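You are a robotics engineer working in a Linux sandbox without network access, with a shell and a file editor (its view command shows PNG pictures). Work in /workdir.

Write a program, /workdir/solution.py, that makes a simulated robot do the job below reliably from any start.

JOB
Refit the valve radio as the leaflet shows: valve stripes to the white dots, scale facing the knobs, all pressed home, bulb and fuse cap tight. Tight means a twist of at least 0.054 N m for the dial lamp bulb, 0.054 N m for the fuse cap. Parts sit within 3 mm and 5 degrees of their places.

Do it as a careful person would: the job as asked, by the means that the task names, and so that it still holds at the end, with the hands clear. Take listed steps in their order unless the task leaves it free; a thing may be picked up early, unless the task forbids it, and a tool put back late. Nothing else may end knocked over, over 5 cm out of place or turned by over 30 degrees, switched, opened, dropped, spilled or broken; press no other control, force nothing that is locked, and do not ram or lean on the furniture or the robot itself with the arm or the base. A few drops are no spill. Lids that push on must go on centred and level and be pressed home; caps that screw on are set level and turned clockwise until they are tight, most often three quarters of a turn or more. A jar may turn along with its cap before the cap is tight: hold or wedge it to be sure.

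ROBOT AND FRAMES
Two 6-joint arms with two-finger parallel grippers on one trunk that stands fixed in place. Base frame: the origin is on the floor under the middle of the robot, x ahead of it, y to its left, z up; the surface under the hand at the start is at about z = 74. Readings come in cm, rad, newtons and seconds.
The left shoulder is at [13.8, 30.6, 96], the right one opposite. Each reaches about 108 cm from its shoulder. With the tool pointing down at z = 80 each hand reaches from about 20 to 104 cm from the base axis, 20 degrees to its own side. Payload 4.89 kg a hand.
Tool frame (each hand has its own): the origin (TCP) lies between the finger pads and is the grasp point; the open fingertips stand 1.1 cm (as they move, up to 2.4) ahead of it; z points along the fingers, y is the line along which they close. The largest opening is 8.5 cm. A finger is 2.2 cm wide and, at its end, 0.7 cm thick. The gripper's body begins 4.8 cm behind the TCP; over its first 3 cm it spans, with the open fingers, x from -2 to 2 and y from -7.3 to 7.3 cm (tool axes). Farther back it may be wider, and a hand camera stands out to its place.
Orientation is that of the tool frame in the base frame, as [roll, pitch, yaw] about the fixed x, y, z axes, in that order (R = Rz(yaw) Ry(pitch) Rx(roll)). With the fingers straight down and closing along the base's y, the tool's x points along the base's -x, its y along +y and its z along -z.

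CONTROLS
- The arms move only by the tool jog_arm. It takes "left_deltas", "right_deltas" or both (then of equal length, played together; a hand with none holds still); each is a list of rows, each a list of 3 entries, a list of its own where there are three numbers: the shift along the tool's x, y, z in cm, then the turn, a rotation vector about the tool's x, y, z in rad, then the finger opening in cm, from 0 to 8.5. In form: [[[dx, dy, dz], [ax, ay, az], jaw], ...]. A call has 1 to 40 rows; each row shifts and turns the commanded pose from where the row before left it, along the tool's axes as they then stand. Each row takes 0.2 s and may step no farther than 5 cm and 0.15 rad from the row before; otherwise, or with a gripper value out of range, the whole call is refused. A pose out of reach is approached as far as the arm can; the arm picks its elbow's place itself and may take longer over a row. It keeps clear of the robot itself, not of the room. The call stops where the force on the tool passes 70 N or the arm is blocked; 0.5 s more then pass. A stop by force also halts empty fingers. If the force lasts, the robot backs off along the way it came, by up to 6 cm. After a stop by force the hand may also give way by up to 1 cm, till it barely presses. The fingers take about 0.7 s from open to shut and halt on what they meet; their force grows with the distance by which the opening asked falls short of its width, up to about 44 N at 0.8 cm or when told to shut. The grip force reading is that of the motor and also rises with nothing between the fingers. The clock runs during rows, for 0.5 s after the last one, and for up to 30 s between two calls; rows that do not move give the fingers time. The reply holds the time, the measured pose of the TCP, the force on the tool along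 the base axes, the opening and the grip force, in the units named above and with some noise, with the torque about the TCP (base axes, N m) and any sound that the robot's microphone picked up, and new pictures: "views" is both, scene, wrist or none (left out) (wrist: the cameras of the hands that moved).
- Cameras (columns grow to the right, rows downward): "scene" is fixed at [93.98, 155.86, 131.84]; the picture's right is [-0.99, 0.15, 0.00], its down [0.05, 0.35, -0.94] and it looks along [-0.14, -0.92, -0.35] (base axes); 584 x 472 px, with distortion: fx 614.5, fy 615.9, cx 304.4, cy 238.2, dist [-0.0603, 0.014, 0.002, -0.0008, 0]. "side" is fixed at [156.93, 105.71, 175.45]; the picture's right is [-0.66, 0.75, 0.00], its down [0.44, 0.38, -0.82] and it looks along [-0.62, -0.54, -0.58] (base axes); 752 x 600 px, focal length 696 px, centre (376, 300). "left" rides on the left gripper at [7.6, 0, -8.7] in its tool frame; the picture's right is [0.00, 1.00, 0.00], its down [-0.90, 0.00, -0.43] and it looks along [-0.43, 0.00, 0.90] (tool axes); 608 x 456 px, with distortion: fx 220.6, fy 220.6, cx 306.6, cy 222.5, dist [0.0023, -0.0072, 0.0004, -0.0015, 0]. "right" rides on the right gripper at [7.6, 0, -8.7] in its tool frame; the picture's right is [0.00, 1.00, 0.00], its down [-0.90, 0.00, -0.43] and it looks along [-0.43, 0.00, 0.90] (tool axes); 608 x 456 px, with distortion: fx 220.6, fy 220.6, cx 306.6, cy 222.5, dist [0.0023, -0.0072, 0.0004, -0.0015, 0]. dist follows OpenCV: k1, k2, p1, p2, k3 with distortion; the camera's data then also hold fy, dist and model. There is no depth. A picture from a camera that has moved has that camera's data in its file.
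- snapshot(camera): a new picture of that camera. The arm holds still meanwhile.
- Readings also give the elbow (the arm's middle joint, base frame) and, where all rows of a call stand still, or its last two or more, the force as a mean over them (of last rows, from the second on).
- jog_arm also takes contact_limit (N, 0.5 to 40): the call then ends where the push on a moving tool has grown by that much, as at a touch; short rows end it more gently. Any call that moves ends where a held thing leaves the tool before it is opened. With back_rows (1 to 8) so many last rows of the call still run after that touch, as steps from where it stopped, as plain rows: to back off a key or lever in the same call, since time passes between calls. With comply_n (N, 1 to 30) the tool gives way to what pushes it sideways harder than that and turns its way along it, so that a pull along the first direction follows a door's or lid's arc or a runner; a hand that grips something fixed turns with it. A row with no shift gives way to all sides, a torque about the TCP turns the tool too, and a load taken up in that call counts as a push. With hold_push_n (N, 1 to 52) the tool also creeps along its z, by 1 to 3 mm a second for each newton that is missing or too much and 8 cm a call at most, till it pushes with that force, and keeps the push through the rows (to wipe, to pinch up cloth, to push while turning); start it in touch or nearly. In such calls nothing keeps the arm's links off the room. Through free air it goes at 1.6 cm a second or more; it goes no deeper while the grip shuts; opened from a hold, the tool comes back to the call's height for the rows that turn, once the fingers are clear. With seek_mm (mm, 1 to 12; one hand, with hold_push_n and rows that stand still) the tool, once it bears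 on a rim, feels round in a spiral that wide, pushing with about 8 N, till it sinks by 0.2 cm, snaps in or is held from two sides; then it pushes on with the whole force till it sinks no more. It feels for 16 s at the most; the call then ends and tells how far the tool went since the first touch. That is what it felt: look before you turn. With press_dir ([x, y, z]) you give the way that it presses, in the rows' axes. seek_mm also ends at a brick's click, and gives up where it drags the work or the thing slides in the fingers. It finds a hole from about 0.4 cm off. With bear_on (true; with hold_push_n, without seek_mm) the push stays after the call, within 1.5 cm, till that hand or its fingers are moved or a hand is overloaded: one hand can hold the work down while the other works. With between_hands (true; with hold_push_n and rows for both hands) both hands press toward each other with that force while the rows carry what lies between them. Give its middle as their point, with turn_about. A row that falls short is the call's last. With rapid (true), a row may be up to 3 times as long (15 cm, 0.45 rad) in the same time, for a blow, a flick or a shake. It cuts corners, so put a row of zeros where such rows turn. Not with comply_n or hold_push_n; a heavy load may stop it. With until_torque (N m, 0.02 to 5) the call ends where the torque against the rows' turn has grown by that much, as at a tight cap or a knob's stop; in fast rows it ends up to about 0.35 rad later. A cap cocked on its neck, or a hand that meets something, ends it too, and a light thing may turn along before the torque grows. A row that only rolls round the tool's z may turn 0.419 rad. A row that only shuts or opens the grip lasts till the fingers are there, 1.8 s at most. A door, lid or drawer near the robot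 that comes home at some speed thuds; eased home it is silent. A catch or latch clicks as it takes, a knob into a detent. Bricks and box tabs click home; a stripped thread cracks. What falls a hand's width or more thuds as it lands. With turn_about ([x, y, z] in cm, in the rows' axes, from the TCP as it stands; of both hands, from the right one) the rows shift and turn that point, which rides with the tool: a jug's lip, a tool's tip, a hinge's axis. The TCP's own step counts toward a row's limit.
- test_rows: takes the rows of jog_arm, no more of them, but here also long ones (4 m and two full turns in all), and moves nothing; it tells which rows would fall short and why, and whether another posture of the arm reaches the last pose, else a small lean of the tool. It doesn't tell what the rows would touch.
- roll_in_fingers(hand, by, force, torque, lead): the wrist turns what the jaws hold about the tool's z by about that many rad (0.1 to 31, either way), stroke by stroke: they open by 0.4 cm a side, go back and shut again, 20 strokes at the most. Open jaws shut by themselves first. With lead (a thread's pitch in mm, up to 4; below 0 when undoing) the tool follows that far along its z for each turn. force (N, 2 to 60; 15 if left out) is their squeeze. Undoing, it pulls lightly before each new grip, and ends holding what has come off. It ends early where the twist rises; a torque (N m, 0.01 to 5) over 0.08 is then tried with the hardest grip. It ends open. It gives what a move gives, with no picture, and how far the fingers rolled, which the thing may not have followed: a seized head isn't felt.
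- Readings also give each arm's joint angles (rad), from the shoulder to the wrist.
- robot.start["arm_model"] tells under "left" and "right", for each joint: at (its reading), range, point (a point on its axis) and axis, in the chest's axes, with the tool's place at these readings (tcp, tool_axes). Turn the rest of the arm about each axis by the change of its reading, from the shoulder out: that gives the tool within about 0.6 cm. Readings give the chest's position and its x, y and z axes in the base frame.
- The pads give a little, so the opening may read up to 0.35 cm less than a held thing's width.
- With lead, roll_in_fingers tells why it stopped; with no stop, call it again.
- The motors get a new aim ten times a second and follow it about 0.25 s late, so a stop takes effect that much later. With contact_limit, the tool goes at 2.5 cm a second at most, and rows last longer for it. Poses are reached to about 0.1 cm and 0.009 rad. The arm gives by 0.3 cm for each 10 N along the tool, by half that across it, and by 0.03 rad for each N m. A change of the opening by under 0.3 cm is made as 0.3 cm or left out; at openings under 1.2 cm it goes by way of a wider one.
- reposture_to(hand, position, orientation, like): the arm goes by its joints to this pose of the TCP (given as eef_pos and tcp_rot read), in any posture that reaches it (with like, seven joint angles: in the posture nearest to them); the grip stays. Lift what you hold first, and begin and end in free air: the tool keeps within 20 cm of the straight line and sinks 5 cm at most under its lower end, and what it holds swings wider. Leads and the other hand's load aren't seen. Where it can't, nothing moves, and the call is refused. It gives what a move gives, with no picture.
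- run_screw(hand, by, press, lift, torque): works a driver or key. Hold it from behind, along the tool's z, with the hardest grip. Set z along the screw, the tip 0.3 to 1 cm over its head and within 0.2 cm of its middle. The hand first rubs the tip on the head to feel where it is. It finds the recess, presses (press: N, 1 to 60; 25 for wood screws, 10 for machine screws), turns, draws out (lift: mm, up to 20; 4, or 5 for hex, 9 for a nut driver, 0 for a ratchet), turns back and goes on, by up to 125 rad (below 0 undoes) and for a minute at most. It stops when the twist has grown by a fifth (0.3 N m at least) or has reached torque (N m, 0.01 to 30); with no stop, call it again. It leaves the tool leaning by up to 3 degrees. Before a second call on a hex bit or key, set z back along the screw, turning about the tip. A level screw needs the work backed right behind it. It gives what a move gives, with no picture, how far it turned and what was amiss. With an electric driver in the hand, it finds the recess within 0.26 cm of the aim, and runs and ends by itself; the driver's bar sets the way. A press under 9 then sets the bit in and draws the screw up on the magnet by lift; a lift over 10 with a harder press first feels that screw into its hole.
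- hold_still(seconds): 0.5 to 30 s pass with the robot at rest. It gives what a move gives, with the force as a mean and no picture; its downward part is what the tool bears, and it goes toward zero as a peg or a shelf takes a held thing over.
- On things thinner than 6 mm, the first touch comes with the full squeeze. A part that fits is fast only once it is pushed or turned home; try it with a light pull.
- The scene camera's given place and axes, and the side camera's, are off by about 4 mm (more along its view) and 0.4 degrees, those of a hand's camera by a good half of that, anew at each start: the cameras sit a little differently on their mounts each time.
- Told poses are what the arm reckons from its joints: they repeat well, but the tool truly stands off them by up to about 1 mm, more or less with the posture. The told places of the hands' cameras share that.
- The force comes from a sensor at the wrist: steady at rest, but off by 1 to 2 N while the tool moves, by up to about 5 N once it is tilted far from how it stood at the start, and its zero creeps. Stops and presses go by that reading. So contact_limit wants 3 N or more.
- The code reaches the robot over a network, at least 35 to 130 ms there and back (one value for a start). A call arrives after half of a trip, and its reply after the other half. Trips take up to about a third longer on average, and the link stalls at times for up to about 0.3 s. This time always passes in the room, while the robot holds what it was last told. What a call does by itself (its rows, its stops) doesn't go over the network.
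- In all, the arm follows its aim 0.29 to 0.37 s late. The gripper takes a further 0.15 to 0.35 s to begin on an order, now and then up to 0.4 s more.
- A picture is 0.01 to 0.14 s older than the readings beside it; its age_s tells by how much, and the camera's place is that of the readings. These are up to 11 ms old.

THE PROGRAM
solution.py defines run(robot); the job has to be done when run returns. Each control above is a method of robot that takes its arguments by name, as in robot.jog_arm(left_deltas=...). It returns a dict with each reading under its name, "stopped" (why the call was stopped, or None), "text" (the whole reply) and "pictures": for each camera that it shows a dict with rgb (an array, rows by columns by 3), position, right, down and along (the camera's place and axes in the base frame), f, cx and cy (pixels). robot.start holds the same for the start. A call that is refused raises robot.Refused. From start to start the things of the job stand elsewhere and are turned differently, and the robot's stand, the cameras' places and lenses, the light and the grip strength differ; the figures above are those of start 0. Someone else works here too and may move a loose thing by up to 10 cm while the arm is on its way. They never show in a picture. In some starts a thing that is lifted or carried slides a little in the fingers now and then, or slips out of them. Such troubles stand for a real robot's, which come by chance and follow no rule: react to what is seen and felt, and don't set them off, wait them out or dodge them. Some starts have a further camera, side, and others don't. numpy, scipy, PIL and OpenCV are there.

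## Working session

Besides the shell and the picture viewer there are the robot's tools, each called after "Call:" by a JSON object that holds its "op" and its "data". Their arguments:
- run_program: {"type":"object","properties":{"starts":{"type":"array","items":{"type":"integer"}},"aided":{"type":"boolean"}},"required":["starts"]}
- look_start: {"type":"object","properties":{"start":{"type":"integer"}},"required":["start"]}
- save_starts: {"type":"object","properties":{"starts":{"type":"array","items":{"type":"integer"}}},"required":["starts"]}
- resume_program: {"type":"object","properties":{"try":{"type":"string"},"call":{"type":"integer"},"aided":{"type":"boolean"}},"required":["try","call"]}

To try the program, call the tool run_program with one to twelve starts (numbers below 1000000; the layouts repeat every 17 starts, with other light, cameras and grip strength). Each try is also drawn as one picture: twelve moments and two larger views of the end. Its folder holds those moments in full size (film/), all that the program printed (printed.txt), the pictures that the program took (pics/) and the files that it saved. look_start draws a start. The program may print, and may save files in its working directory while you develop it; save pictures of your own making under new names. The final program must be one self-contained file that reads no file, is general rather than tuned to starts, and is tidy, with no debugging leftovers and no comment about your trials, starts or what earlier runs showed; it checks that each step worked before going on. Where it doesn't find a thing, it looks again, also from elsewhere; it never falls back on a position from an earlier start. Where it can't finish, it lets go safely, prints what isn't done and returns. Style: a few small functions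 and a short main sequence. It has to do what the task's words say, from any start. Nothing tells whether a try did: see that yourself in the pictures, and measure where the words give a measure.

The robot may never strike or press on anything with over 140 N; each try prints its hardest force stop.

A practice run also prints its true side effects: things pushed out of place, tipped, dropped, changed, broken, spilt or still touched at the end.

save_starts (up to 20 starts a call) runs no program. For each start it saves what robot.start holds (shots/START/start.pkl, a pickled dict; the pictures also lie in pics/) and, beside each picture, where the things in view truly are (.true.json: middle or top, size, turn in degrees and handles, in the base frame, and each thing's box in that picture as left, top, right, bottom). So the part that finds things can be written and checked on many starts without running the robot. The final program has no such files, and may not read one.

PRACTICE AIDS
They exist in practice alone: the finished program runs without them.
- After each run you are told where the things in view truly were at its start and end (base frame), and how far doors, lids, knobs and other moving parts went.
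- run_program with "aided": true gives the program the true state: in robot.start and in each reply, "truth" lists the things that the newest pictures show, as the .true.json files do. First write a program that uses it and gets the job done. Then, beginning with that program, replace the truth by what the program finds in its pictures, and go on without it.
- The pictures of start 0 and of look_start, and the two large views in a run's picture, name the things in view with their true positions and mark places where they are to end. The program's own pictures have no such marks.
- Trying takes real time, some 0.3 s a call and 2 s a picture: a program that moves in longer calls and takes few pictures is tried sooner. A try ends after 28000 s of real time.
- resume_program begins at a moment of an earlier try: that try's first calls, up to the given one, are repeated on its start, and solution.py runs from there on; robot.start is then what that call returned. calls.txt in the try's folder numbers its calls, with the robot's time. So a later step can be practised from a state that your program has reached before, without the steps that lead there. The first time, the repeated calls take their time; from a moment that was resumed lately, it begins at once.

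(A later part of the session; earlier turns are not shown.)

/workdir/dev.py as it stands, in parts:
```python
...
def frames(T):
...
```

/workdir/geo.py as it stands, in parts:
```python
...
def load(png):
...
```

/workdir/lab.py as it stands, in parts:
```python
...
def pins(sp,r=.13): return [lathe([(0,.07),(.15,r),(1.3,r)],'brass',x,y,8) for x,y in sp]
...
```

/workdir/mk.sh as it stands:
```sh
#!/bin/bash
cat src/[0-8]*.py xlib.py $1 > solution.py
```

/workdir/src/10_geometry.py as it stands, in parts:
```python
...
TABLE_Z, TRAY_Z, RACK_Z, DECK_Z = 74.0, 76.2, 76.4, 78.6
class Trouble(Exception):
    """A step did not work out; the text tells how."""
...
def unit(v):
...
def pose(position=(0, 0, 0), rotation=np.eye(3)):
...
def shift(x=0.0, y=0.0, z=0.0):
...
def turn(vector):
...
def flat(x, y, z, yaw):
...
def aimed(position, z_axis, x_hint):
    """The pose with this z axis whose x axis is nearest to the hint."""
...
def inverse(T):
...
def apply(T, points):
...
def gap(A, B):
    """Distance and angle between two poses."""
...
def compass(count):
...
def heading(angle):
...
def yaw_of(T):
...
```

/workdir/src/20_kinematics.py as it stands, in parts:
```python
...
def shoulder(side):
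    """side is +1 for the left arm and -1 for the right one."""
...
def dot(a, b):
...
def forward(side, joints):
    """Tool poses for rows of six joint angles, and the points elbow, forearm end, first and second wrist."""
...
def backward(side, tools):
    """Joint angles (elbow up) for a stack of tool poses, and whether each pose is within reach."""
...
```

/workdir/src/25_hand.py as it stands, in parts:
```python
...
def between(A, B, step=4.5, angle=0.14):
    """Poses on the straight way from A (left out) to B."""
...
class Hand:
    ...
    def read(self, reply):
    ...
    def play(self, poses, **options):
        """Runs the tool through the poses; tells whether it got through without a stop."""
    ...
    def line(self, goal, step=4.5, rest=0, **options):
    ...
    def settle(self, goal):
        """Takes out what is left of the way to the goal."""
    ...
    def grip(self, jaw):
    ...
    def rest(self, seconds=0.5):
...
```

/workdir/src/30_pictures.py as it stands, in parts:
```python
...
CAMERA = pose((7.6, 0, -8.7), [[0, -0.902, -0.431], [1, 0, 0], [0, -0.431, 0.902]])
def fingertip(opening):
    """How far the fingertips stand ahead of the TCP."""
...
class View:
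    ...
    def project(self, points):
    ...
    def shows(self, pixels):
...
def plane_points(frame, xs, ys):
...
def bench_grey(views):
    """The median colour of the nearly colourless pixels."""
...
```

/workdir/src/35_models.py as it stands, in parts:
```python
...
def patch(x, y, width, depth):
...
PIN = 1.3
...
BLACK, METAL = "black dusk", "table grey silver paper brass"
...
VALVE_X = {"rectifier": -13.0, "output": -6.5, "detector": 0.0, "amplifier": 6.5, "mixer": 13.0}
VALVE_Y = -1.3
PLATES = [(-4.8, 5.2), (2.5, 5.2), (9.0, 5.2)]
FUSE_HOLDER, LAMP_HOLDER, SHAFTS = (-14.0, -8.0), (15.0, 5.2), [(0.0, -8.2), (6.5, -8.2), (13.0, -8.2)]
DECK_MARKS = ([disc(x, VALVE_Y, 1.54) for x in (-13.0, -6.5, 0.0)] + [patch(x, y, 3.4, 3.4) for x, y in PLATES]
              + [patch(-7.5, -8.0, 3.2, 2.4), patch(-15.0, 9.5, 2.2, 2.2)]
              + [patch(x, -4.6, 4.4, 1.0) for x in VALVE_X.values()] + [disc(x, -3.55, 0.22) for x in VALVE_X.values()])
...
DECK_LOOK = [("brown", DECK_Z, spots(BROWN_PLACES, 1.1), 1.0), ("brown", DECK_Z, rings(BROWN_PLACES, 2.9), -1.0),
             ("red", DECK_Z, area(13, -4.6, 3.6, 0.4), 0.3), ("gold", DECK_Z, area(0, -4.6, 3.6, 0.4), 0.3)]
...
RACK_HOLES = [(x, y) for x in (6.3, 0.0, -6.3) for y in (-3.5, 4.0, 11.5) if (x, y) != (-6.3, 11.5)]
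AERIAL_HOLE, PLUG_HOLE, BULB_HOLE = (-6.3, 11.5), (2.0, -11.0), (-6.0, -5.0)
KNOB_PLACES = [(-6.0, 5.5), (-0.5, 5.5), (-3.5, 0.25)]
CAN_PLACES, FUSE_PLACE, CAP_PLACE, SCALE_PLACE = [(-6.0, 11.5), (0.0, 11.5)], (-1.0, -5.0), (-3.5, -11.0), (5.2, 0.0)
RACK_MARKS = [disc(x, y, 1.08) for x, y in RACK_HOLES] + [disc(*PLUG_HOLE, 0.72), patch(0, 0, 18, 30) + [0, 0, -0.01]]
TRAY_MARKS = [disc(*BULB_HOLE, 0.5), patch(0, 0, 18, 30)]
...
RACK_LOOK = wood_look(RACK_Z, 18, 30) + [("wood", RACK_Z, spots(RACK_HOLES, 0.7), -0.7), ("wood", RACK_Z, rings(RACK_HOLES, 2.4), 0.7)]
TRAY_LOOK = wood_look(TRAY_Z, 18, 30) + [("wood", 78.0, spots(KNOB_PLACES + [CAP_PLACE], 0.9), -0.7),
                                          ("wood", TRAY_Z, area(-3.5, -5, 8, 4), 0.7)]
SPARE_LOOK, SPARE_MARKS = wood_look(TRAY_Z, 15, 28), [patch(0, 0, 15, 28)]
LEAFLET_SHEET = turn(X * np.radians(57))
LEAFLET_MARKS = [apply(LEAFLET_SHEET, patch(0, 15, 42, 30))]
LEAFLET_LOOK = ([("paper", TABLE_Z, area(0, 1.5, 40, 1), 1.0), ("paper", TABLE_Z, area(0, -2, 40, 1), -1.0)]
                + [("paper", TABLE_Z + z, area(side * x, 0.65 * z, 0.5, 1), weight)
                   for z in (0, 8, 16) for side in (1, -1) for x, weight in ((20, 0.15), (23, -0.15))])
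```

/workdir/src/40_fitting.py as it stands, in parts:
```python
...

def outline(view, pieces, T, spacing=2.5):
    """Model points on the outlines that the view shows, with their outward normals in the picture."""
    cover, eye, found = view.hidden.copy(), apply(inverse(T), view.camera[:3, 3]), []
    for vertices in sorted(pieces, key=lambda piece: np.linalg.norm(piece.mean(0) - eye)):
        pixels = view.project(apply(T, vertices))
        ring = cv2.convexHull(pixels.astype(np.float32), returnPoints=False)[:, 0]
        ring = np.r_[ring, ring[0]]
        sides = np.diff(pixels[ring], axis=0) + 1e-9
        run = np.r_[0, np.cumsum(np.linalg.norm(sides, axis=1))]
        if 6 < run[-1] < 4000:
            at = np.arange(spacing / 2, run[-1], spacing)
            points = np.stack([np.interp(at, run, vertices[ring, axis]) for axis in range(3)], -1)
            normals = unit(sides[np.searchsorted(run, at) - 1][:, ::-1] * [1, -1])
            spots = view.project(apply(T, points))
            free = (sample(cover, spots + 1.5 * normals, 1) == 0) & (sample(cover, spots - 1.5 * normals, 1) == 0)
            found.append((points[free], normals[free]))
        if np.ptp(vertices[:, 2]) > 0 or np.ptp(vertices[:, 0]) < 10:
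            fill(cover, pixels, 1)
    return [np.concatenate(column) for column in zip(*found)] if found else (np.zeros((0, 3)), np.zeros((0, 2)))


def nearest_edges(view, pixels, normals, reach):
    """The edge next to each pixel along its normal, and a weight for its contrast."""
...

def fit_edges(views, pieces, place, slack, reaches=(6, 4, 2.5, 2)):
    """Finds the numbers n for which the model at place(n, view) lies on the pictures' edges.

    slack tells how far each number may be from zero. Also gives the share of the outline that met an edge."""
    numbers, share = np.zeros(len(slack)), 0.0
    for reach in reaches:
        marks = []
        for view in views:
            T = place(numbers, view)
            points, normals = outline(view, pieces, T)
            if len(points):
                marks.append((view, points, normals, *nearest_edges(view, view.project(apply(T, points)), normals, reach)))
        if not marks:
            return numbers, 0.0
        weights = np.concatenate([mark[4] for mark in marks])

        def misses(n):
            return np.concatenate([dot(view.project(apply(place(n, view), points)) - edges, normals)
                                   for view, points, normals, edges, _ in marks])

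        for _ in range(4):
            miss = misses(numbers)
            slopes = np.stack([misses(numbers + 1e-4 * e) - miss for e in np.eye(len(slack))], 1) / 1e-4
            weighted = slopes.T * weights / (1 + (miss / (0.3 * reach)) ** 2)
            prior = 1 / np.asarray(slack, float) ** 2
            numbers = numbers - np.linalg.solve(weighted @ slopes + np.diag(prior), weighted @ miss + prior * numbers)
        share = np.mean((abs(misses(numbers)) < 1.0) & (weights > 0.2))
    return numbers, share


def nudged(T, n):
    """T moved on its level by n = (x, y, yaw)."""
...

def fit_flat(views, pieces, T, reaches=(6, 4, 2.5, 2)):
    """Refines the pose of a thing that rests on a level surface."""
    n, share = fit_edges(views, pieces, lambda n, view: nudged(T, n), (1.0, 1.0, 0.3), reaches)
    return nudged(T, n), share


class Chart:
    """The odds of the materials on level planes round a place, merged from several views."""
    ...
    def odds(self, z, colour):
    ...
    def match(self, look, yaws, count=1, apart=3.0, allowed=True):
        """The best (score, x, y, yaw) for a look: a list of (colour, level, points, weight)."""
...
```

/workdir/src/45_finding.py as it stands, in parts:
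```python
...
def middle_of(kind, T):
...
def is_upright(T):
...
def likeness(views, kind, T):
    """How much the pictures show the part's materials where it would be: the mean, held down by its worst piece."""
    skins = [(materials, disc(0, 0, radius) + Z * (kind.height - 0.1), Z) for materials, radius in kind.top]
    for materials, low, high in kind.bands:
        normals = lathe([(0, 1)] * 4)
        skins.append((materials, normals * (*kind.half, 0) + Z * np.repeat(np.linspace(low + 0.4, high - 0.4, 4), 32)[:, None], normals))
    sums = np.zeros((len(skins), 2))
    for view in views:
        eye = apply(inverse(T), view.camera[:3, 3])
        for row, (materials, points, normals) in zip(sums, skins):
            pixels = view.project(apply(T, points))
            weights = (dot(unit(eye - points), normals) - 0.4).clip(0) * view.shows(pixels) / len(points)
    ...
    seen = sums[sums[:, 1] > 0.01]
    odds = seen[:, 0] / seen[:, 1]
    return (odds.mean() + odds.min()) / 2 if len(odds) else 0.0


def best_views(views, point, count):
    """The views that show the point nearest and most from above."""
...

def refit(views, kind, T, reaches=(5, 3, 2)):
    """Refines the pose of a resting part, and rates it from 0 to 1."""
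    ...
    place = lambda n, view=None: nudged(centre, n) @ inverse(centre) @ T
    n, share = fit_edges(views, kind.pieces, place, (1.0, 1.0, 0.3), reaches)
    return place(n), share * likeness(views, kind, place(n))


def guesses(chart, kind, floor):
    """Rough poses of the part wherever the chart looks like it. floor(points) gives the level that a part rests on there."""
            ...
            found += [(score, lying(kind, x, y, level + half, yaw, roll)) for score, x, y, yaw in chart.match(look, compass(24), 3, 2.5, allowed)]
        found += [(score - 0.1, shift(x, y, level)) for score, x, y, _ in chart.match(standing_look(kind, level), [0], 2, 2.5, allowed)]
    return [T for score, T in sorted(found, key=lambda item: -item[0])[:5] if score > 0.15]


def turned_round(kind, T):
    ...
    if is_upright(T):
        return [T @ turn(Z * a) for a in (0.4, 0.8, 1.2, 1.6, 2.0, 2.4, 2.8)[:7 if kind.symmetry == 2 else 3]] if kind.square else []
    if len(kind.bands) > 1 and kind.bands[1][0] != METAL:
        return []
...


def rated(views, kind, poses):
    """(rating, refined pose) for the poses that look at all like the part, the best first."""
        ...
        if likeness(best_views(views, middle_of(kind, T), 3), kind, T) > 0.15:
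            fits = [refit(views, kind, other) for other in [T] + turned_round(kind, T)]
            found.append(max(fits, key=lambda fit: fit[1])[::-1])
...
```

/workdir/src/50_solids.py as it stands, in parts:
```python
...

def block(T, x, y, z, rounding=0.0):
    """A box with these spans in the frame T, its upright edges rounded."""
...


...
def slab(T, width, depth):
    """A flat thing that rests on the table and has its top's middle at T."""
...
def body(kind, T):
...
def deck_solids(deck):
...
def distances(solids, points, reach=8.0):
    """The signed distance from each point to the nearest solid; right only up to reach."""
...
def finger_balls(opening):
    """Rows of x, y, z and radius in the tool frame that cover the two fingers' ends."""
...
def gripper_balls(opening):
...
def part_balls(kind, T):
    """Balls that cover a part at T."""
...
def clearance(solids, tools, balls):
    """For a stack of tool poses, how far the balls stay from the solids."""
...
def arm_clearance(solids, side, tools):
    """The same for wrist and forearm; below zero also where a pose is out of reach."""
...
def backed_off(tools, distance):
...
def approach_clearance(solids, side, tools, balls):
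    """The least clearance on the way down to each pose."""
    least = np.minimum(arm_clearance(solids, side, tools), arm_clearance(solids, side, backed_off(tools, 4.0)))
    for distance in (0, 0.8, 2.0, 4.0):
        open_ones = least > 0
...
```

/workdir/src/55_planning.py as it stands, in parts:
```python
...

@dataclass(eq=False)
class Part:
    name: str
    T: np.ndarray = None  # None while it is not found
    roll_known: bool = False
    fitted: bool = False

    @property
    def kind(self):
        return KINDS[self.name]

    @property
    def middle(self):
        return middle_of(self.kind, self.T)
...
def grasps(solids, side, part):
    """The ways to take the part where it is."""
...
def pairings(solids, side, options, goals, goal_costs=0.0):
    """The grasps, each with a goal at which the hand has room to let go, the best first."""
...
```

```bash
cd /workdir; python3 - <<'E'
p='/workdir/src/40_fitting.py';s=open(p).read()
s=s.replace('''def outline(view, pieces, T, spacing=2.5):''','''def in_sight(view, points, solids):
    """Which of the points no solid hides from the camera."""
    runs = np.array([0.7, 1.5, 2.5, 4.0, 6.0, 9.0])[:, None]
    return (distances(solids, points + runs[..., None] * unit(view.camera[:3, 3] - points), 1.0) > 0.04 * runs).all(0)


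def outline(view, pieces, T, spacing=2.5):''')
s=s.replace('def fit_edges(views, pieces, place, slack, reaches=(6, 4, 2.5, 2)):','def fit_edges(views, pieces, place, slack, reaches=(6, 4, 2.5, 2), solids=()):')
s=s.replace('''            if len(points):
                marks''','''            seen = in_sight(view, apply(T, points), solids) if len(solids) else slice(None)
            points, normals = points[seen], normals[seen]
            if len(points) > 8:
                marks''')
s=s.replace('''def fit_flat(views, pieces, T, reaches=(6, 4, 2.5, 2)):''','''def fit_flat(views, pieces, T, reaches=(6, 4, 2.5, 2), solids=(), slack=(1.0, 1.0, 0.3)):''').replace("(1.0, 1.0, 0.3), reaches)\n    return nudged","slack, reaches, solids)\n    return nudged")
open(p,'w').write(s)
p='/workdir/src/45_finding.py';s=open(p).read()
s=s.replace("def refit(views, kind, T, reaches=(5, 3, 2)):","def refit(views, kind, T, solids=()):").replace("(1.0, 1.0, 0.3), reaches)","(1.0, 1.0, 0.3), (6, 3.5, 2, 2), solids)")
s=s.replace("def rated(views, kind, poses):","def rated(views, kind, poses, solids=()):").replace("refit(views, kind, other)","refit(views, kind, other, solids)")
s=s.replace("    return (odds.mean() + odds.min()) / 2 if len(odds) else 0.0","    return (odds.mean() + odds.min()) / 2 if len(odds) else float(not skins)")
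s=s.replace("        found += [(score - 0.1,","        if kind.top or kind.bands:\n            found += [(score - 0.1,")
s=s.replace("if kind.square else []","if kind.square and kind.pins else []").replace("    if len(kind.bands) > 1 and kind.bands[1][0] != METAL:","    if not kind.bands or len(kind.bands) > 1 and kind.bands[1][0] != METAL:")
s=s.rstrip()+'''


def stripe_roll(views, T, solids=()):
    """The turn about a valve's axis that brings its -y side to the white stripe, or None if no view shows the stripe."""
    angles = compass(180)
    normals = np.stack([np.sin(angles), -np.cos(angles), 0 * angles], -1)
    points = 1.43 * normals + np.array([1.7, 2.0, 2.3, 2.6])[:, None, None] * Z
    best = (0.25, None)
    for view in views:
        pixels, rays = view.project(apply(T, points)), unit(apply(inverse(T), view.camera[:3, 3]) - points)
        facing = dot(rays, normals)
        seen = (facing > 0.2) & (facing < 0.93) & view.shows(pixels) & in_sight(view, apply(T, points).reshape(-1, 3), solids).reshape(facing.shape)
        tones = view.tones(pixels)
        light = cv2.blur(tones[..., 0] - abs(tones[..., 1:]).sum(-1) / 2, (3, 1))
        ridge = (light - np.maximum(np.roll(light, 6, 1), np.roll(light, -6, 1))) * seen
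        ridge = np.sort(ridge, 0)[:3].mean(0)
        best = max(best, (ridge.max(), angles[ridge.argmax()]), key=lambda item: item[0])
    return best[1]


def pin_roll(views, kind, T):
    """The turn about a round part's axis at which its pins meet the most edges, or None if they hardly show."""
    scores, rolls = [], compass(48)[:48 // kind.symmetry]
    for roll in rolls:
        score = 0.0
        for view in views:
            points, normals = outline(view, kind.pieces, T @ turn(Z * roll), 1.5)
            on_pins = (points[:, 2] < PIN - 0.1) & (np.hypot(*points[:, :2].T) < 1.1)
            pixels = view.project(apply(T @ turn(Z * roll), points[on_pins]))
            edges, weights = nearest_edges(view, pixels, normals[on_pins], 2)
            score += (weights * np.exp(-dot(edges - pixels, normals[on_pins]) ** 2) - 0.35).sum()
        scores.append(score)
    return rolls[np.argmax(scores)] if max(scores) > 4 else None


'''
open(p,'w').write(s)
p='/workdir/src/50_solids.py';s=open(p).read()
s=s.replace("backed_off(tools, 4.0)","backed_off(tools, HOVER)").replace("(0, 0.8, 2.0, 4.0)","(0, 0.8, 2.0, 4.0, HOVER)").replace("def block(","HOVER = 6.0\n\n\ndef block(")
open(p,'w').write(s)
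p='/workdir/src/55_planning.py';s=open(p).read()
a=s.index('@dataclass(eq=False)\nclass Part');b=s.index('    @property\n    def kind')
s=s[:a]+'''@dataclass(eq=False)
class Part:
    name: str
    place: tuple  # on the deck
    home: float  # the height of its foot over the deck once it is in
    depth: float  # how far it goes down from where a miss would stop it
    free: float  # how far above home it is clear of its seat
    push: float  # the force that it may take, in N
    T: np.ndarray = None  # its pose, while it is found and not in the hand
    roll_known: bool = False
    fitted: bool = False

'''+s[b:]
open(p,'w').write(s)
E
cat > src/60_bench.py <<'E'
# ---------------------------------------------------------------- what is known about the bench

def leaflet_parts():
    """The parts in the leaflet's order."""
    plugged = lambda name, place: Part(name, place, -1.25, 1.25, 1.65, 26)
    return ([plugged("aerial", (-15.0, 9.5)), Part("scale", (3.0, 10.0), 0.0, 4.3, 4.9, 26)]
            + [plugged("coil can", PLATES[1]), plugged("coil can", PLATES[2]), plugged("capacitor", PLATES[0])]
            + [Part("bulb", LAMP_HOLDER, 2.0, 0.8, 0.8, 2.5)]
            + [plugged(name, (VALVE_X[name], VALVE_Y)) for name in ("detector", "output", "rectifier", "mixer", "amplifier")]
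            + [Part("screening can", (VALVE_X[name], VALVE_Y), 0.05, 1.0, 6.6, 26) for name in ("mixer", "amplifier")]
            + [Part("fuse", FUSE_HOLDER, 0.2, 1.8, 2.3, 3), plugged("plug", (-7.5, -8.0))]
            + [Part("fuse cap", FUSE_HOLDER, 1.9, 1.5, 2.0, 2.5)] + [Part("knob", shaft, 0.3, 1.1, 1.6, 26) for shaft in SHAFTS])


FIXTURES = {"deck": (DECK_LOOK, DECK_MARKS, DECK_Z, 35.0, 22.5), "rack": (RACK_LOOK, RACK_MARKS, RACK_Z, 18.0, 30.0),
            "tray": (TRAY_LOOK, TRAY_MARKS, TRAY_Z, 18.0, 30.0), "spare": (SPARE_LOOK, SPARE_MARKS, TRAY_Z, 15.0, 28.0),
            "leaflet": (LEAFLET_LOOK, LEAFLET_MARKS, TABLE_Z, 42.0, 0.1)}
SEARCH_ORDER = ("capacitor", "plug", "mixer", "detector", "coil can", "output", "amplifier", "rectifier", "knob", "screening can",
                "bulb", "fuse cap", "aerial", "scale", "fuse")


class Bench:
    """The poses of the fixtures (the spare tray belongs to another job), of the parts and of what the hand carries."""

    def __init__(self, hand):
        self.hand, self.parts, self.frames = hand, leaflet_parts(), {}
        self.bystanders, self.rim = [], None
        self.load, self.grasp = None, None

    def solids(self, *without):
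        found = self.bystanders + [body(part.kind, part.T) for part in self.parts if part.T is not None and part not in without]
        for name, T in self.frames.items():
            if name == "leaflet":
                found.append(block(T @ LEAFLET_SHEET, (-21.5, 21.5), (0, 30.5), (-3, 0.5)))
            else:
                found += deck_solids(T) if name == "deck" else [slab(T, *FIXTURES[name][3:])]
        return found

    def covers(self, name, points, margin=0.0):
        local = abs(apply(inverse(self.frames[name]), points))
        return (local[..., 0] < FIXTURES[name][3] / 2 + margin) & (local[..., 1] < FIXTURES[name][4] / 2 + margin)

    def floor(self, points):
        """The level on which a part would rest at each point; not a number where none can be."""
        levels = np.full(points.shape[:-1], TABLE_Z)
        for name in set(self.frames) - {"leaflet"}:
            levels[self.covers(name, points)] = np.nan if name == "spare" else FIXTURES[name][2]
        local = apply(inverse(self.frames["leaflet"]), points)
        return np.where((abs(local[..., 0]) < 21) & (local[..., 1] > 0) & (local[..., 1] < 30), np.nan, levels)

    def on_table(self, point):
        """Whether the point lies among the things that the table was seen to bear."""
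        return cv2.pointPolygonTest(self.rim, tuple(map(float, point[:2])), True) > -0.3

    def stands(self, part):
        """The poses in which the trays hold such a part, and the one in which it stands on its seat."""
        rack, tray = self.frames["rack"], self.frames["tray"]
        places = {"knob": KNOB_PLACES, "screening can": CAN_PLACES, "fuse cap": [CAP_PLACE]}.get(part.name, [])
        holes = [AERIAL_HOLE] if part.name == "aerial" else RACK_HOLES + [PLUG_HOLE] * (part.name == "plug") if part.kind.pins else []
        sunk = {"fuse": [shift(*FUSE_PLACE, -1.4)], "bulb": [shift(*BULB_HOLE, -0.9)],
                "scale": [flat(*SCALE_PLACE, 0, -np.pi / 2)]}.get(part.name, [])
        return [rack @ shift(*hole, -PIN) for hole in holes] + [tray @ T for T in sunk + [shift(*place, 0) for place in places]]

    def seats(self, part):
        return [self.frames["deck"] @ flat(*part.place, part.home, roll) for roll in compass(part.kind.symmetry or 24)]

    def has_room(self, part, T, squeeze=0.8):
        """Whether the part could be at T without lying in the other things, its support aside."""
        radius = min(part.kind.half)
        axis = apply(T, np.outer(np.linspace(min(PIN + radius, part.kind.height / 2), part.kind.height - radius, 5), Z))
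        return distances(self.solids(part), axis + Z * (1.5 * is_upright(T))).min() > radius - squeeze

    def find_fixtures(self, chart, names):
        points = plane_points(np.eye(4), chart.xs, chart.ys)
        for name in names:
            look, marks, z = FIXTURES[name][:3]
            allowed = ~np.any([self.covers(other, points, 5) for other in set(self.frames) - {name}] + [points[..., 2] > 0], 0)
            if name == "spare":
                allowed &= self.covers("rack", points, 20)
            score, x, y, yaw = chart.match(look, compass(90), allowed=allowed)[0]
            T, share = fit_flat(chart.views, marks, flat(x, y, z, yaw))
            if score > (0.25 if name == "leaflet" else 0.55):
                self.frames[name] = T

    def find_bystanders(self, chart):
        """Whatever stands on the spare tray."""
        if "spare" in self.frames:
            points = plane_points(np.eye(4), chart.xs, chart.ys)
            taken = (chart.odds(TRAY_Z + 1, "wood") < 0.4) & self.covers("spare", points, -2.0)
            for contour in cv2.findContours(taken.astype(np.uint8), cv2.RETR_EXTERNAL, cv2.CHAIN_APPROX_NONE)[0]:
                middle, size, angle = cv2.minAreaRect(points[contour[:, 0, 1], contour[:, 0, 0], :2].astype(np.float32))
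                x, y = np.array(size) / 2 + 0.3
                if len(contour) > 8:
                    self.bystanders.append(block(flat(*middle, TRAY_Z, np.radians(angle)), (-x, x), (-y, y), (0, 6), 0.7 * min(x, y)))

    def track(self, view):
        """Brings the near fixtures' poses in line with a new picture."""
        solids = self.solids()
        if self.load:
            solids.append(body(self.load.kind, view.tool @ inverse(self.grasp.hold)))
        for name in set(self.frames) - {"leaflet"}:
            if self.covers(name, view.tool[:3, 3], 7):
                T, share = fit_flat([view], FIXTURES[name][1], self.frames[name], (5, 3, 2, 2), solids, (0.1, 0.1, 0.004))
                if share > 0.5:
                    for part in self.parts:
                        if part.fitted and name == "deck":
                            part.T = T @ inverse(self.frames[name]) @ part.T
                    self.frames[name] = T

    def find_part(self, part, chart, least=0.2):
        """Looks for the part all over the chart; tells whether it is there."""
        near = lambda T: chart.xs[0] < T[0, 3] < chart.xs[-1] and chart.ys[0] < T[1, 3] < chart.ys[-1]
        expected = [T for T in self.stands(part) + [part.T] if T is not None and near(T)]
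        best = (least, None)
        for poses, trust in ((expected, 1.0), (guesses(chart, part.kind, self.floor), 0.9)):
            for rating, T in rated(chart.views, part.kind, [T for T in poses if self.has_room(part, T, 1.2)], self.solids(part)):
                if trust < 1 and (is_upright(T) or self.floor(T[:3, 3]) != TABLE_Z):
                    rating *= 0.75
                if rating * trust > best[0] and self.has_room(part, T):
                    best = (rating * trust, T)
        if best[1] is None or part.T is None or gap(part.T, best[1])[0] > 0.5 or gap(part.T, best[1])[1] > 0.3:
            part.roll_known = False
        part.T = best[1]
        return part.T is not None


E
cat > src/65_looking.py <<'E'
# ---------------------------------------------------------------- getting about and looking

def swing(side, A, B, step=4.5):
    """Poses from A (left out) to B with all joints turning evenly."""
    start, end = backward(side, np.array([A, B]))[0]
    along = lambda count: list(forward(side, np.linspace(start, end, count + 1))[0])
    rough = along(12)
    distance, angle = np.max([gap(P, Q) for P, Q in zip(rough, rough[1:])], 0)
    return along(int(12.5 * max(distance / step, angle * 32 / step)) + 1)[1:-1] + [B]


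def travel(bench, goal):
    """Moves the hand to the goal by the lowest way that keeps it and its load clear."""
    hand, solids = bench.hand, bench.solids()
    balls = gripper_balls(hand.opening if bench.load else max(hand.jaw, hand.opening))
    if bench.load:
        balls = np.r_[balls, part_balls(bench.load.kind, inverse(bench.grasp.hold))]
    for height, inward in itertools.product((0, 86, 90, 94, 98, 103, 110, 118), (0, 0.3, 0.8)):
        A, B = (shift(*max(0, height - T[2, 3]) * (Z + inward * unit((shoulder(hand.side) - T[:3, 3]) * (1, 1, 0)))) @ T
                for T in (hand.tool, goal))
        legs = lambda step: [between(hand.tool, A, step), swing(hand.side, A, B, step), between(B, goal, step)]
        if not backward(hand.side, np.array([A, B]))[1].all():
            continue
        path = np.array([hand.tool] + sum(legs(1.5), []))
        room = np.minimum(clearance(solids, path, balls), arm_clearance(solids, hand.side, path) + 1.2)
        run = 0.2 * np.r_[0, np.cumsum(np.linalg.norm(np.diff(path[:, :3, 3], axis=0), axis=1))]
        if (room >= np.minimum(1.2, np.minimum(room[0] + run, room[-1] + run[-1] - run) - 0.15)).all():
            if not hand.play([T for leg in legs(4.5) for T in leg + leg[-1:] * (len(leg) > 1)]):
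                raise Trouble(f"the arm was stopped on its way ({hand.stopped})")
            return
    raise Trouble("there is no clear way for the arm")


def look_at(bench, point, offset):
    """Takes a picture of the point from about point + offset."""
    hand, eye = bench.hand, point + offset
    outward = unit((eye - shoulder(hand.side)) * (1, 1, 0))
    choices = list(itertools.product((0, 2, 4, 7, 11, 16, 22), (0, 4, 9), np.radians((0, 20, 35, 50)), compass(12)))
    tools = np.array([shift(*eye - back * outward + up * Z) @ turn(np.cross(outward, Z) * tilt) @ turn(Z * yaw) @ turn(X * np.pi)
                      for back, up, tilt, yaw in choices]) @ shift(*-CAMERA[:3, 3])
    x, y, z = (inverse(tools @ CAMERA) @ np.r_[point, 1])[:, :3].T
    joints = backward(hand.side, np.r_[tools, [hand.tool]])[0]
    costs = (np.array([back + 0.7 * up for back, up, _, _ in choices]) + 5 * np.hypot(x / z, y / z + 0.25)
             + 1.2 * abs(joints[:-1] - joints[-1]).max(1))
    usable = (abs(x) < 0.6 * z) & (y > -0.6 * z) & (y < 0.05 * z) & (arm_clearance(bench.solids(), hand.side, tools) > 0.5)
    usable[usable] = clearance(bench.solids(), tools[usable], gripper_balls(8.5)) > 1.5
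    if not usable.any():
        raise Trouble("the camera can't get there")
    hand.jaw = 8.5
    travel(bench, tools[np.flatnonzero(usable)[costs[usable].argmin()]])
    return hand.look()


def overview(hands):
    """Finds the radio from high up, and gives the bench with the arm that is nearer to it. The other arm is put aside."""
    bench, views = Bench(hands[0]), []
    for x, y in ((48, 24), (60, 45), (35, 50)):
        for hand in hands:
            hand.line(shift(z=max(0, 120 - hand.tool[2, 3])) @ hand.tool)
            hand.play(swing(hand.side, hand.tool, aimed((x, y * hand.side, 120), -Z, -X)) + [aimed((x, y * hand.side, 120), -Z, -X)])
            views.append(hand.look())
            hand.grey = bench_grey([view for view in views if view.hand is hand])
        bench.find_fixtures(Chart(views, (70, 0), 85, 0.5), ("deck", "rack", "tray", "leaflet"))
        if len(bench.frames) == 4:
            bench.hand, idle = sorted(hands, key=lambda hand: np.linalg.norm(bench.frames["rack"][:3, 3] - shoulder(hand.side)))
            idle.play(swing(idle.side, idle.tool, aimed((28, 48 * idle.side, 115), -Z, -X)))
            return bench
    raise Trouble("the radio, its trays and its leaflet are not all in sight")


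def calibrate(bench):
    """Finds how the camera sits on the hand, from three differently turned looks at the deck."""
    hand, deck, views = bench.hand, bench.frames["deck"], []
    inward = unit((shoulder(hand.side) - deck[:3, 3]) * (1, 1, 0))
    for yaw in (-1.7, 0, 1.7):
        tools = np.array([aimed(deck[:3, 3] + inward * back + Z * (13 + back), -Z, apply(turn(Z * yaw), inward)) for back in range(0, 20, 2)])
        room = np.minimum(clearance(bench.solids(), tools, gripper_balls(8.5)), arm_clearance(bench.solids(), hand.side, tools))
        travel(bench, tools[np.argmax(room > 3)])
        views.append(hand.look())
    mount = lambda n: shift(*n[3:6]) @ turn(n[6:9])
    place = lambda n, view: view.told @ inverse(mount(n)) @ inverse(view.told) @ nudged(deck, n)
    n, share = fit_edges(views, DECK_MARKS, place, (1, 1, 0.3, 0.3, 0.3, 0.3, 0.005, 0.005, 0.005), (14, 10, 7, 4, 2.5, 2, 2))
    if share < 0.7:
        raise Trouble("the deck does not show clearly enough to measure the camera by it")
    hand.mount, bench.frames["deck"] = mount(n), nudged(deck, n)


def survey(bench, height=36.0):
    """Looks all round the fixtures and finds the parts that are missing."""
    spots = (("tray", 0, 0), ("deck", 12, 14), ("deck", 12, -14), ("deck", -12, 0), ("rack", 12, -13), ("rack", -9, -10),
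             ("rack", -9, 14), ("rack", 10, 17))
    views = [look_at(bench, apply(bench.frames[name], (x, y, 0)), Z * (height - 3)) for name, x, y in spots]
    bench.hand.grey = bench_grey(views)
    chart = Chart(views, bench.frames["deck"][:3, 3], 60, 1 / 3)
    if bench.rim is None:
        bench.find_fixtures(chart, ("rack", "tray", "leaflet", "spare"))
        bench.find_bystanders(chart)
    for part in sorted(bench.parts, key=lambda part: SEARCH_ORDER.index(part.name)):
        if part.T is None and part is not bench.load:
            bench.find_part(part, chart)
    feet = [apply(T, patch(0, 0, *FIXTURES[name][3:])) for name, T in bench.frames.items()]
    bench.rim = cv2.convexHull(np.float32(np.vstack(feet + [part.middle for part in bench.parts if part.T is not None])[:, :2]))


def search(bench, part, last_seen):
    """Finds a part that is not where it was: near that place first, then all over the bench."""
    part.T = None
    if last_seen is not None:
        middle = np.r_[last_seen[:2], TRAY_Z]
        views = [look_at(bench, middle + offset, Z * 26) for offset in (6 * Y, -6 * Y)]
        if bench.find_part(part, Chart(views, middle, 22, 1 / 3), 0.3):
            return
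    for height in (36.0, 28.0):
        survey(bench, height)
        if part.T is not None:
            return
    raise Trouble("it is nowhere to be seen")


def note_roll(bench, part, views):
    """Reads the roll of a round pinned part from its stripe or its pins."""
    kind = part.kind
    if kind.square or not kind.symmetry:
        part.roll_known = True
    elif is_upright(part.T) == (kind.symmetry == 1):
        roll = stripe_roll(views, part.T, bench.solids(part)) if kind.symmetry == 1 else pin_roll(views, kind, part.T)
        if roll is not None:
            part.T, part.roll_known = part.T @ turn(Z * roll), True


def inspect(bench, part):
    """Finds the part's pose, and those of its neighbours, from close by; gives the pictures."""
    for _ in range(3):
        if part.T is None:
            search(bench, part, None)
        middle = part.middle
        side = unit((shoulder(bench.hand.side) - middle) * (1, 1, 0))
        if is_upright(part.T) and len(part.kind.bands) > 1 and part.roll_known:
            side = -part.T[:3, 1]
        views = [look_at(bench, middle, Z * 15 + 11 * side if is_upright(part.T) else Z * 18)]
        bench.track(views[0])
        if not bench.find_part(part, Chart(views, middle, 13, 0.25), 0.3):
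            search(bench, part, middle)
        elif np.linalg.norm(part.middle - middle) < 2.5:
            break
    else:
        raise Trouble("it does not show clearly")
    note_roll(bench, part, views)
    for angle in (1.7, -1.7, np.pi) * (is_upright(part.T) and len(part.kind.bands) > 1):
        if not part.roll_known:
            views.append(look_at(bench, part.middle, Z * 15 + 11 * apply(turn(Z * angle), side)))
            part.T = refit(views, part.kind, part.T, bench.solids(part))[0]
            note_roll(bench, part, views)
    for other in bench.parts:
        if other.T is not None and other is not part and not other.fitted and np.linalg.norm(other.middle - part.middle) < 11:
            T, rating = refit(views, other.kind, other.T, bench.solids(other))
            other.T = T if rating > 0.4 else other.T
    return views


E
cat > src/70_handling.py <<'E'
# ---------------------------------------------------------------- deciding where a part goes next

def seat_move(bench, part, options):
    """The best of the grasps with which the part can go straight into its seat."""
    if part.kind.symmetry and not part.roll_known:
        return None
    if len(part.kind.bands) > 1:
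        options = [replace(grasp, cost=grasp.cost + grasp.hold[1, 0]) for grasp in options if grasp.hold[2, 2] < -0.9]
    return next(pairings(bench.solids(part), bench.hand.side, [grasp for grasp in options if grasp.firm], bench.seats(part)), None)


def staging_move(bench, part, options, goals, onward, away=None):
    """The best move to one of the goals from which onward() finds a further move."""
    side = bench.hand.side
    goals = [T for T in goals if bench.has_room(part, T, -0.8) and (away is None or np.linalg.norm(T[:3, 3] - away) > 12)]
    costs = np.array([0.2 * max(0, np.linalg.norm((T[:3, 3] - shoulder(side))[:2]) - 82) for T in goals])
    tried = []
    for move in pairings(bench.solids(part), side, options, goals, costs):
        if not any(move.goal is T for T in tried):
            tried.append(move.goal)
            there = replace(part, T=move.goal, roll_known=True)
            if onward(there, grasps(bench.solids(part), side, there)):
                return move
            if len(tried) > 12:
                break
    return None


def hole_move(bench, part, options, away=None):
    """The same for standing the part in a hole of the rack."""
    holes = [T @ turn(Z * roll) for T in bench.stands(part) for roll in compass(12)] if part.kind.pins else []
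    if part.name == "capacitor" and not part.roll_known and part.T is not None:
        options = [grasp for grasp in options if shows_pins(grasp)] or options
    onward = lambda there, further: with_part_at(part, there.T, lambda: seat_move(bench, there, further))
    return staging_move(bench, part, options, holes, onward, away)


def with_part_at(part, T, action):
    before, part.T = part.T, None
    try:
        return action()
    finally:
        part.T = before


def shows_pins(grasp):
    eye = apply(grasp.hold, CAMERA[:3, 3])
    return np.hypot(eye[0], eye[1]) > 1.6 * eye[2]


def rest_move(bench, part, options, T, away=None):
    """The same for laying the part, now at T, on the rack, turned about the upright only."""
    kind, rack = part.kind, bench.frames["rack"]
    lowest = min(apply(pose(rotation=T[:3, :3]), piece - Z * kind.height / 2)[:, 2].min() for piece in kind.pieces)
    resting = shift(z=-lowest) @ pose(rotation=T[:3, :3]) @ shift(z=-kind.height / 2)
    goals = [rack @ flat(x, y, 0, yaw) @ resting for x, y in RACK_FLATS for yaw in compass(12)]

    def onward(there, further):
        return with_part_at(part, there.T, lambda: seat_move(bench, there, further) or hole_move(bench, there, further))

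    return staging_move(bench, part, options, goals, onward, away)


def next_move(bench, part, options, T, away=None):
    """The grasp and goal that bring the part nearest to its seat, and whether that goal is the seat."""
    move = seat_move(bench, part, options) if away is None else None
    return move or hole_move(bench, part, options, away) or rest_move(bench, part, options, T, away), move is not None


# ---------------------------------------------------------------- picking and placing

def pick(bench, part, grasp, views):
    hand = bench.hand
    hand.jaw = grasp.width + 2 * grasp.slack
    travel(bench, backed_off(part.T @ grasp.hold, HOVER))
    view = hand.look()
    bench.track(view)
    T, rating = refit(views + [view], part.kind, part.T, bench.solids(part))
    if best_views([view], part.middle, 1) and likeness([view], part.kind, T) < 0.15 or gap(T, part.T)[0] > 0.6:
        raise Trouble("it is no longer where it was")
    tool = T @ grasp.hold
    hand.line(backed_off(tool, HOVER - 1), rest=1)
    hand.settle(backed_off(tool, HOVER - 1))
    if not hand.play(between(hand.tool, backed_off(tool, 1.5), 0.5) + between(backed_off(tool, 1.5), tool, 0.25), contact_limit=6):
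        raise Trouble("the fingers met something on their way down")
    hand.settle(tool)
    hand.grip(grasp.width - 1.2)
    if abs(hand.opening - grasp.width) > 0.4:
        hand.grip(grasp.width + 2 * grasp.slack)
        raise Trouble("the fingers did not close on it")
    bench.load, bench.grasp, part.T = part, replace(grasp, width=hand.opening), None
    hand.play(between(hand.tool, shift(z=1.6) @ tool, 0.5) + between(shift(z=1.6) @ tool, shift(z=HOVER) @ tool, 2.0))
    check_load(bench)


def check_load(bench):
    if bench.hand.opening < bench.grasp.width - 0.35:
        raise Trouble("it slipped out of the fingers")


def measure_load(bench):
    """Corrects the hold, and the near fixtures, by a picture."""
    hand, part, grasp = bench.hand, bench.load, bench.grasp
    view, kind = hand.look(), part.kind
    check_load(bench)
    start = view.tool @ inverse(grasp.hold)
    pivot = view.tool @ shift(z=fingertip(grasp.width) - 1)
    spins = 0.1 * (kind.symmetry > 0 and not kind.square and shows_pins(grasp)) + 1e-4
    place = lambda n, view=None: pivot @ shift(n[0], 0, n[1]) @ turn(Y * n[2]) @ inverse(pivot) @ start @ turn(Z * n[3])
    n, share = fit_edges([view], kind.pieces, place, (0.03, 0.03, 0.01, spins), (4, 2.5, 2, 2))
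    T = place(n)
    if kind.symmetry and not kind.square:
        roll = pin_roll([view], kind, T) if shows_pins(grasp) else stripe_roll([view], T) if kind.symmetry == 1 else None
        if roll is not None:
            T, part.roll_known = T @ turn(Z * roll), True
    grasp.hold = inverse(T) @ view.tool
    bench.track(view)


def let_go(bench):
    hand, part, grasp = bench.hand, bench.load, bench.grasp
    part.T, bench.load = hand.tool @ inverse(grasp.hold), None
    hand.grip(grasp.width + 0.8)
    hand.play(between(hand.tool, backed_off(hand.tool, 1.5), 0.75) + between(backed_off(hand.tool, 1.5), backed_off(hand.tool, HOVER), 2.5))


def ease_down(hand, home, depth, push):
    """Lowers the tool toward the height home, giving way sideways. Only once the part is well in does it push hard.

    Gives the height over home at which it ends."""
    hand.rest()
    zero = hand.force
    for _ in range(40):
        force, height = hand.force - zero, hand.tool[2, 3] - home
        limit = push if height < depth - 0.45 else min(push + 2, 7)
        if force[2] > limit or height < -0.7:
            break
        sideways = (0.012 * force * (abs(force) > 0.8)).clip(-0.1, 0.1)[:2]
        if force[2] < 1.5 and height > 0.5:
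            hand.line(shift(*sideways, max(0.1 - height, -2.5)) @ hand.tool, 0.2 if height > 2 else 0.12, contact_limit=3)
        else:
            hand.line(shift(*sideways, -np.clip(0.025 * (limit + 1 - force[2]), 0.08, 0.22)) @ hand.tool, rest=1)
    hand.line(shift(z=0.022 * max(0, force[2] - 2)) @ hand.tool)
    return height


def set_in(bench, goal, depth, free, push):
    """Feels the held part into the place at goal, trying round it if it lands on the rim."""
    hand = bench.hand
    for radius, angle in [(0, 0)] + [(r, a + r) for r, count in ((0.2, 6), (0.38, 10)) for a in compass(count)]:
        tool = shift(*radius * heading(angle)) @ goal @ bench.grasp.hold
        hand.line(shift(z=free) @ tool, 1.5, rest=1)
        hand.settle(shift(z=free) @ tool)
        height = ease_down(hand, tool[2, 3], depth, push)
        check_load(bench)
        if -0.45 < height < min(0.35, depth - 0.45):
            return
        hand.line(shift(z=free - height) @ hand.tool, 0.5)
        if height < depth - 0.45:
            break
    raise Trouble("it did not go in")


def deliver(bench, move, to_seat, away=None):
    """Takes the held part to the move's goal, or to a better one if it turns out to sit otherwise in the fingers."""
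    part, solids = bench.load, bench.solids()
    for _ in range(3):
        frame = "deck" if to_seat else "rack"
        depth, free, push = (part.depth, part.free, part.push) if to_seat else (PIN, PIN + 0.4, 3) if is_upright(move.goal) else (1, 0.6, 2)
        local = inverse(bench.frames[frame]) @ move.goal
        travel(bench, shift(z=free + 1.2) @ move.goal @ bench.grasp.hold)
        measure_load(bench)
        goal = bench.frames[frame] @ local
        if not to_seat or part.kind.symmetry == 0:
            goal = goal @ turn(Z * yaw_of(move.hold @ inverse(bench.grasp.hold)))
        tool = goal @ bench.grasp.hold
        better = not to_seat and away is None and seat_move(bench, part, [bench.grasp])
        if not better and gap(tool, bench.hand.tool)[1] < 0.3 and approach_clearance(solids, bench.hand.side, tool[None], gripper_balls(move.width + 0.6))[0] > -0.1:
            set_in(bench, goal, depth, free, push)
            let_go(bench)
            return to_seat
        move, to_seat = next_move(bench, part, [bench.grasp], goal, away)
        if move is None:
            break
    raise Trouble("there is no place to which this hold can take it")


# ---------------------------------------------------------------- freeing a part that can't be grasped

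def drag_tools(bench, part, start, stroke):
    """A pose in which the shut fingertips bear on the lying part's top, and which stays clear over the stroke."""
    kind, side = part.kind, bench.hand.side
    point = apply(start, Z * (kind.height / 2 + (0.6 if len(kind.bands) < 2 else -0.6) * bool(kind.pins)))
    point[2] = 2 * point[2] - bench.floor(point)
    if not kind.square and abs(unit(stroke) @ start[:3, 2]) < 0.5:
        point -= unit(stroke) * min(0.5, np.linalg.norm(stroke) / 4)
    choices = list(itertools.product(np.radians((0, 15, 30, 40, 50)), compass(24), (0, np.pi)))
    tools = np.array([shift(*point) @ turn(Z * yaw) @ turn(Y * -tilt) @ turn(X * np.pi) @ shift(1.1 * (tilt > 0), 0, -fingertip(0)) @ turn(Z * camera)
                      for tilt, yaw, camera in choices])
    room = np.min([approach_clearance(bench.solids(part), side, shift(*stroke * k - 0.15 * Z) @ tools, gripper_balls(0)) for k in (0, 0.5, 1)], 0)
    costs = np.array([tilt for tilt, _, _ in choices]) + 0.3 * abs(tools[:, :3, 1] @ start[:3, 2]) + (0.5 - room).clip(0)
    costs += 0.03 * backward(side, tools)[0][:, 5] ** 2
    return tools[np.where(room > 0, costs, np.inf).argmin()] if (room > 0).any() else None


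def drag_plan(bench, part):
    """The first stroke of the shortest drag, along or across the part, after which it can be grasped."""
    along = unit(part.T[:3, 2] * (1, 1, 0))
    across, solids = np.cross(Z, along), bench.solids(part)
    steps = itertools.product((0, 0.8, -0.8, 1.5, -1.5, 2.5, -2.5, 4, -4), (0, *(s * d for d in (1.5, 3, 5, 7, 10, 13, 17, 22) for s in (1, -1))))
    plans = [legs for a, b in sorted(steps, key=lambda step: 2.5 * abs(step[0]) + abs(step[1]))[1:]
             for legs in ([[a * across, b * along], [b * along, a * across]] if a and b else [[a * across + b * along]])]
    gearing = lambda leg: 1 if part.kind.square or abs(leg @ along) > 0.1 else 2
    for legs in plans:
        stops = [shift(*offset) @ part.T for offset in np.cumsum([0 * Z] + legs, 0)]
        way = [T for A, B in zip(stops, stops[1:]) for T in between(A, B, 1.5)]
        if bench.on_table(middle_of(part.kind, stops[-1])) and all(bench.has_room(part, T, 0.3) for T in way):
            if any(grasp.slack > 0.3 for grasp in grasps(solids, bench.hand.side, replace(part, T=stops[-1]))):
                strokes = [leg * gearing(leg) * min(1, 1.6 / np.linalg.norm(leg)) ** (gearing(leg) - 1) for leg in legs]
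                tools = [drag_tools(bench, part, T, stroke) for T, stroke in zip(stops, strokes)]
                if all(tool is not None for tool in tools):
                    return tools[0], strokes[0], strokes[0] / gearing(legs[0])
    return None


def drag(bench, part, tool, stroke, result):
    hand = bench.hand
    hand.jaw = 0.0
    travel(bench, shift(z=3) @ tool)
    hand.line(shift(z=0.6) @ tool, 1.0, rest=1)
    if hand.line(shift(z=-0.5) @ tool, 0.1, contact_limit=3):
        raise Trouble("the fingertips did not find it")
    end = shift(*stroke) @ hand.tool
    hand.play([hand.tool] * 3 + between(hand.tool, end, max(0.2, np.linalg.norm(stroke) / 30)) + [end] * 2,
              hold_push_n=4, press_dir=(-hand.tool[2, :3]).tolist())
    part.T, part.roll_known = shift(*result) @ part.T, False
    hand.play(between(hand.tool, shift(z=0.6) @ hand.tool, 0.2) + [shift(z=3) @ hand.tool])


def advance(bench, part, away=None):
    """Handles the part once: drags it free, clears a neighbour away or carries it on. Tells whether it is in its seat."""
    views = inspect(bench, part)
    move, to_seat = next_move(bench, part, grasps(bench.solids(part), bench.hand.side, part), part.T, away)
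    if move:
        pick(bench, part, move, views)
        return deliver(bench, move, to_seat, away)
    plan = None if is_upright(part.T) else drag_plan(bench, part)
    if plan:
        drag(bench, part, *plan)
        return False
    others = [other for other in bench.parts if other is not part and other.T is not None and not other.fitted]
    nearest = min(others, key=lambda other: distances([body(other.kind, other.T)], part.middle[None], 20)[0], default=None)
    if away is not None or nearest is None or np.linalg.norm(nearest.middle - part.middle) > 14:
        raise Trouble("the fingers can't get at it")
    advance(bench, nearest, part.middle)
    return False


E
cat > src/80_main.py <<'E'
# ---------------------------------------------------------------- screwing and the main sequence

def screw_tight(bench, part):
    """Screws in the part that rests on its holder, and ends with a measured twist."""
    hand, kind = bench.hand, part.kind
    width, balls = 2 * kind.half[0], gripper_balls(2 * kind.half[0] + 1.0)
    tools = np.array([bench.seats(part)[0] @ shift(z=kind.grip[1] - 0.9 + fingertip(width)) @ turn(X * np.pi) @ turn(Z * yaw) for yaw in compass(24)])
    room = np.min([approach_clearance(bench.solids(*[other for other in bench.parts if other.place == part.place]), hand.side, tools @ turn(Z * roll), balls[len(finger_balls(0)):]) for roll in np.linspace(-0.1, 1.7, 10)], 0)
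    tool = tools[room.argmax()]
    hand.jaw = width + 1.4
    travel(bench, shift(z=HOVER) @ tool)
    view = hand.look()
    if likeness([view], kind, bench.seats(part)[0]) < 0.15:
        raise Trouble("it does not stand on its holder")
    hand.line(tool, 1.0, rest=1, contact_limit=6)
    hand.settle(tool)
    for _ in range(4):
        hand.read(hand.robot.roll_in_fingers(hand=hand.name, by=8, force=20, torque=0.07, lead=2))
        if hand.stopped:
            break
    hand.rest()
    zero = hand.torque[2]
    hand.grip(width - 0.3)
    for _ in range(40):
        hand.play([hand.tool @ turn(Z * 0.03)] * 2)
        if hand.torque[2] - zero > 0.085:
            break
    tight = hand.torque[2] - zero > 0.085 and tool[2, 3] - hand.tool[2, 3] > 0.3
    hand.grip(width + 1.0)
    hand.line(shift(z=HOVER) @ hand.tool, 2.0)
    if not tight:
        raise Trouble("it did not get tight")


def recover(bench):
    """Gets the hand empty and clear after a step went wrong."""
    hand, part = bench.hand, bench.load
    if part and hand.opening > bench.grasp.width - 0.35:
        T = hand.tool @ inverse(bench.grasp.hold)
        move = hole_move(bench, part, [bench.grasp]) or rest_move(bench, part, [bench.grasp], T)
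        if move:
            deliver(bench, move, False, away=np.zeros(3))
            return
    bench.load = None
    hand.line(backed_off(hand.tool, max(0.0, 86 - hand.tool[2, 3])), 1.5)
    if part:
        search(bench, part, hand.tool[:3, 3])


def fit(bench, part):
    for _ in range(14):
        try:
            if advance(bench, part):
                if part.name in ("bulb", "fuse cap"):
                    screw_tight(bench, part)
                part.fitted = True
                return
        except Trouble as trouble:
            print(f"{part.name}: {trouble}; trying again")
            recover(bench)
    raise Trouble(f"the {part.name} could not be fitted")


def run(robot):
    bench = None
    try:
        bench = overview([Hand(robot, "left"), Hand(robot, "right")])
        calibrate(bench)
        survey(bench)
        for part in bench.parts:
            fit(bench, part)
    except Trouble as trouble:
        print(f"Stopped: {trouble}.")
    if bench:
        bench.hand.line(shift(z=max(0.0, 100 - bench.hand.tool[2, 3])) @ bench.hand.tool)
        print("Not fitted:", ", ".join(part.name for part in bench.parts if not part.fitted) or "nothing")
E
python3 - <<'E'
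p='/workdir/src/35_models.py';s=open(p).read()
s=s.replace("AERIAL_HOLE, PLUG_HOLE","RACK_FLATS = [(-3.0, -8.5), (3.15, 0.25), (3.15, 7.75), (-3.15, 0.25), (5.0, -7.5)]\nAERIAL_HOLE, PLUG_HOLE")
open(p,'w').write(s)
E
```

```text
(no output)
```

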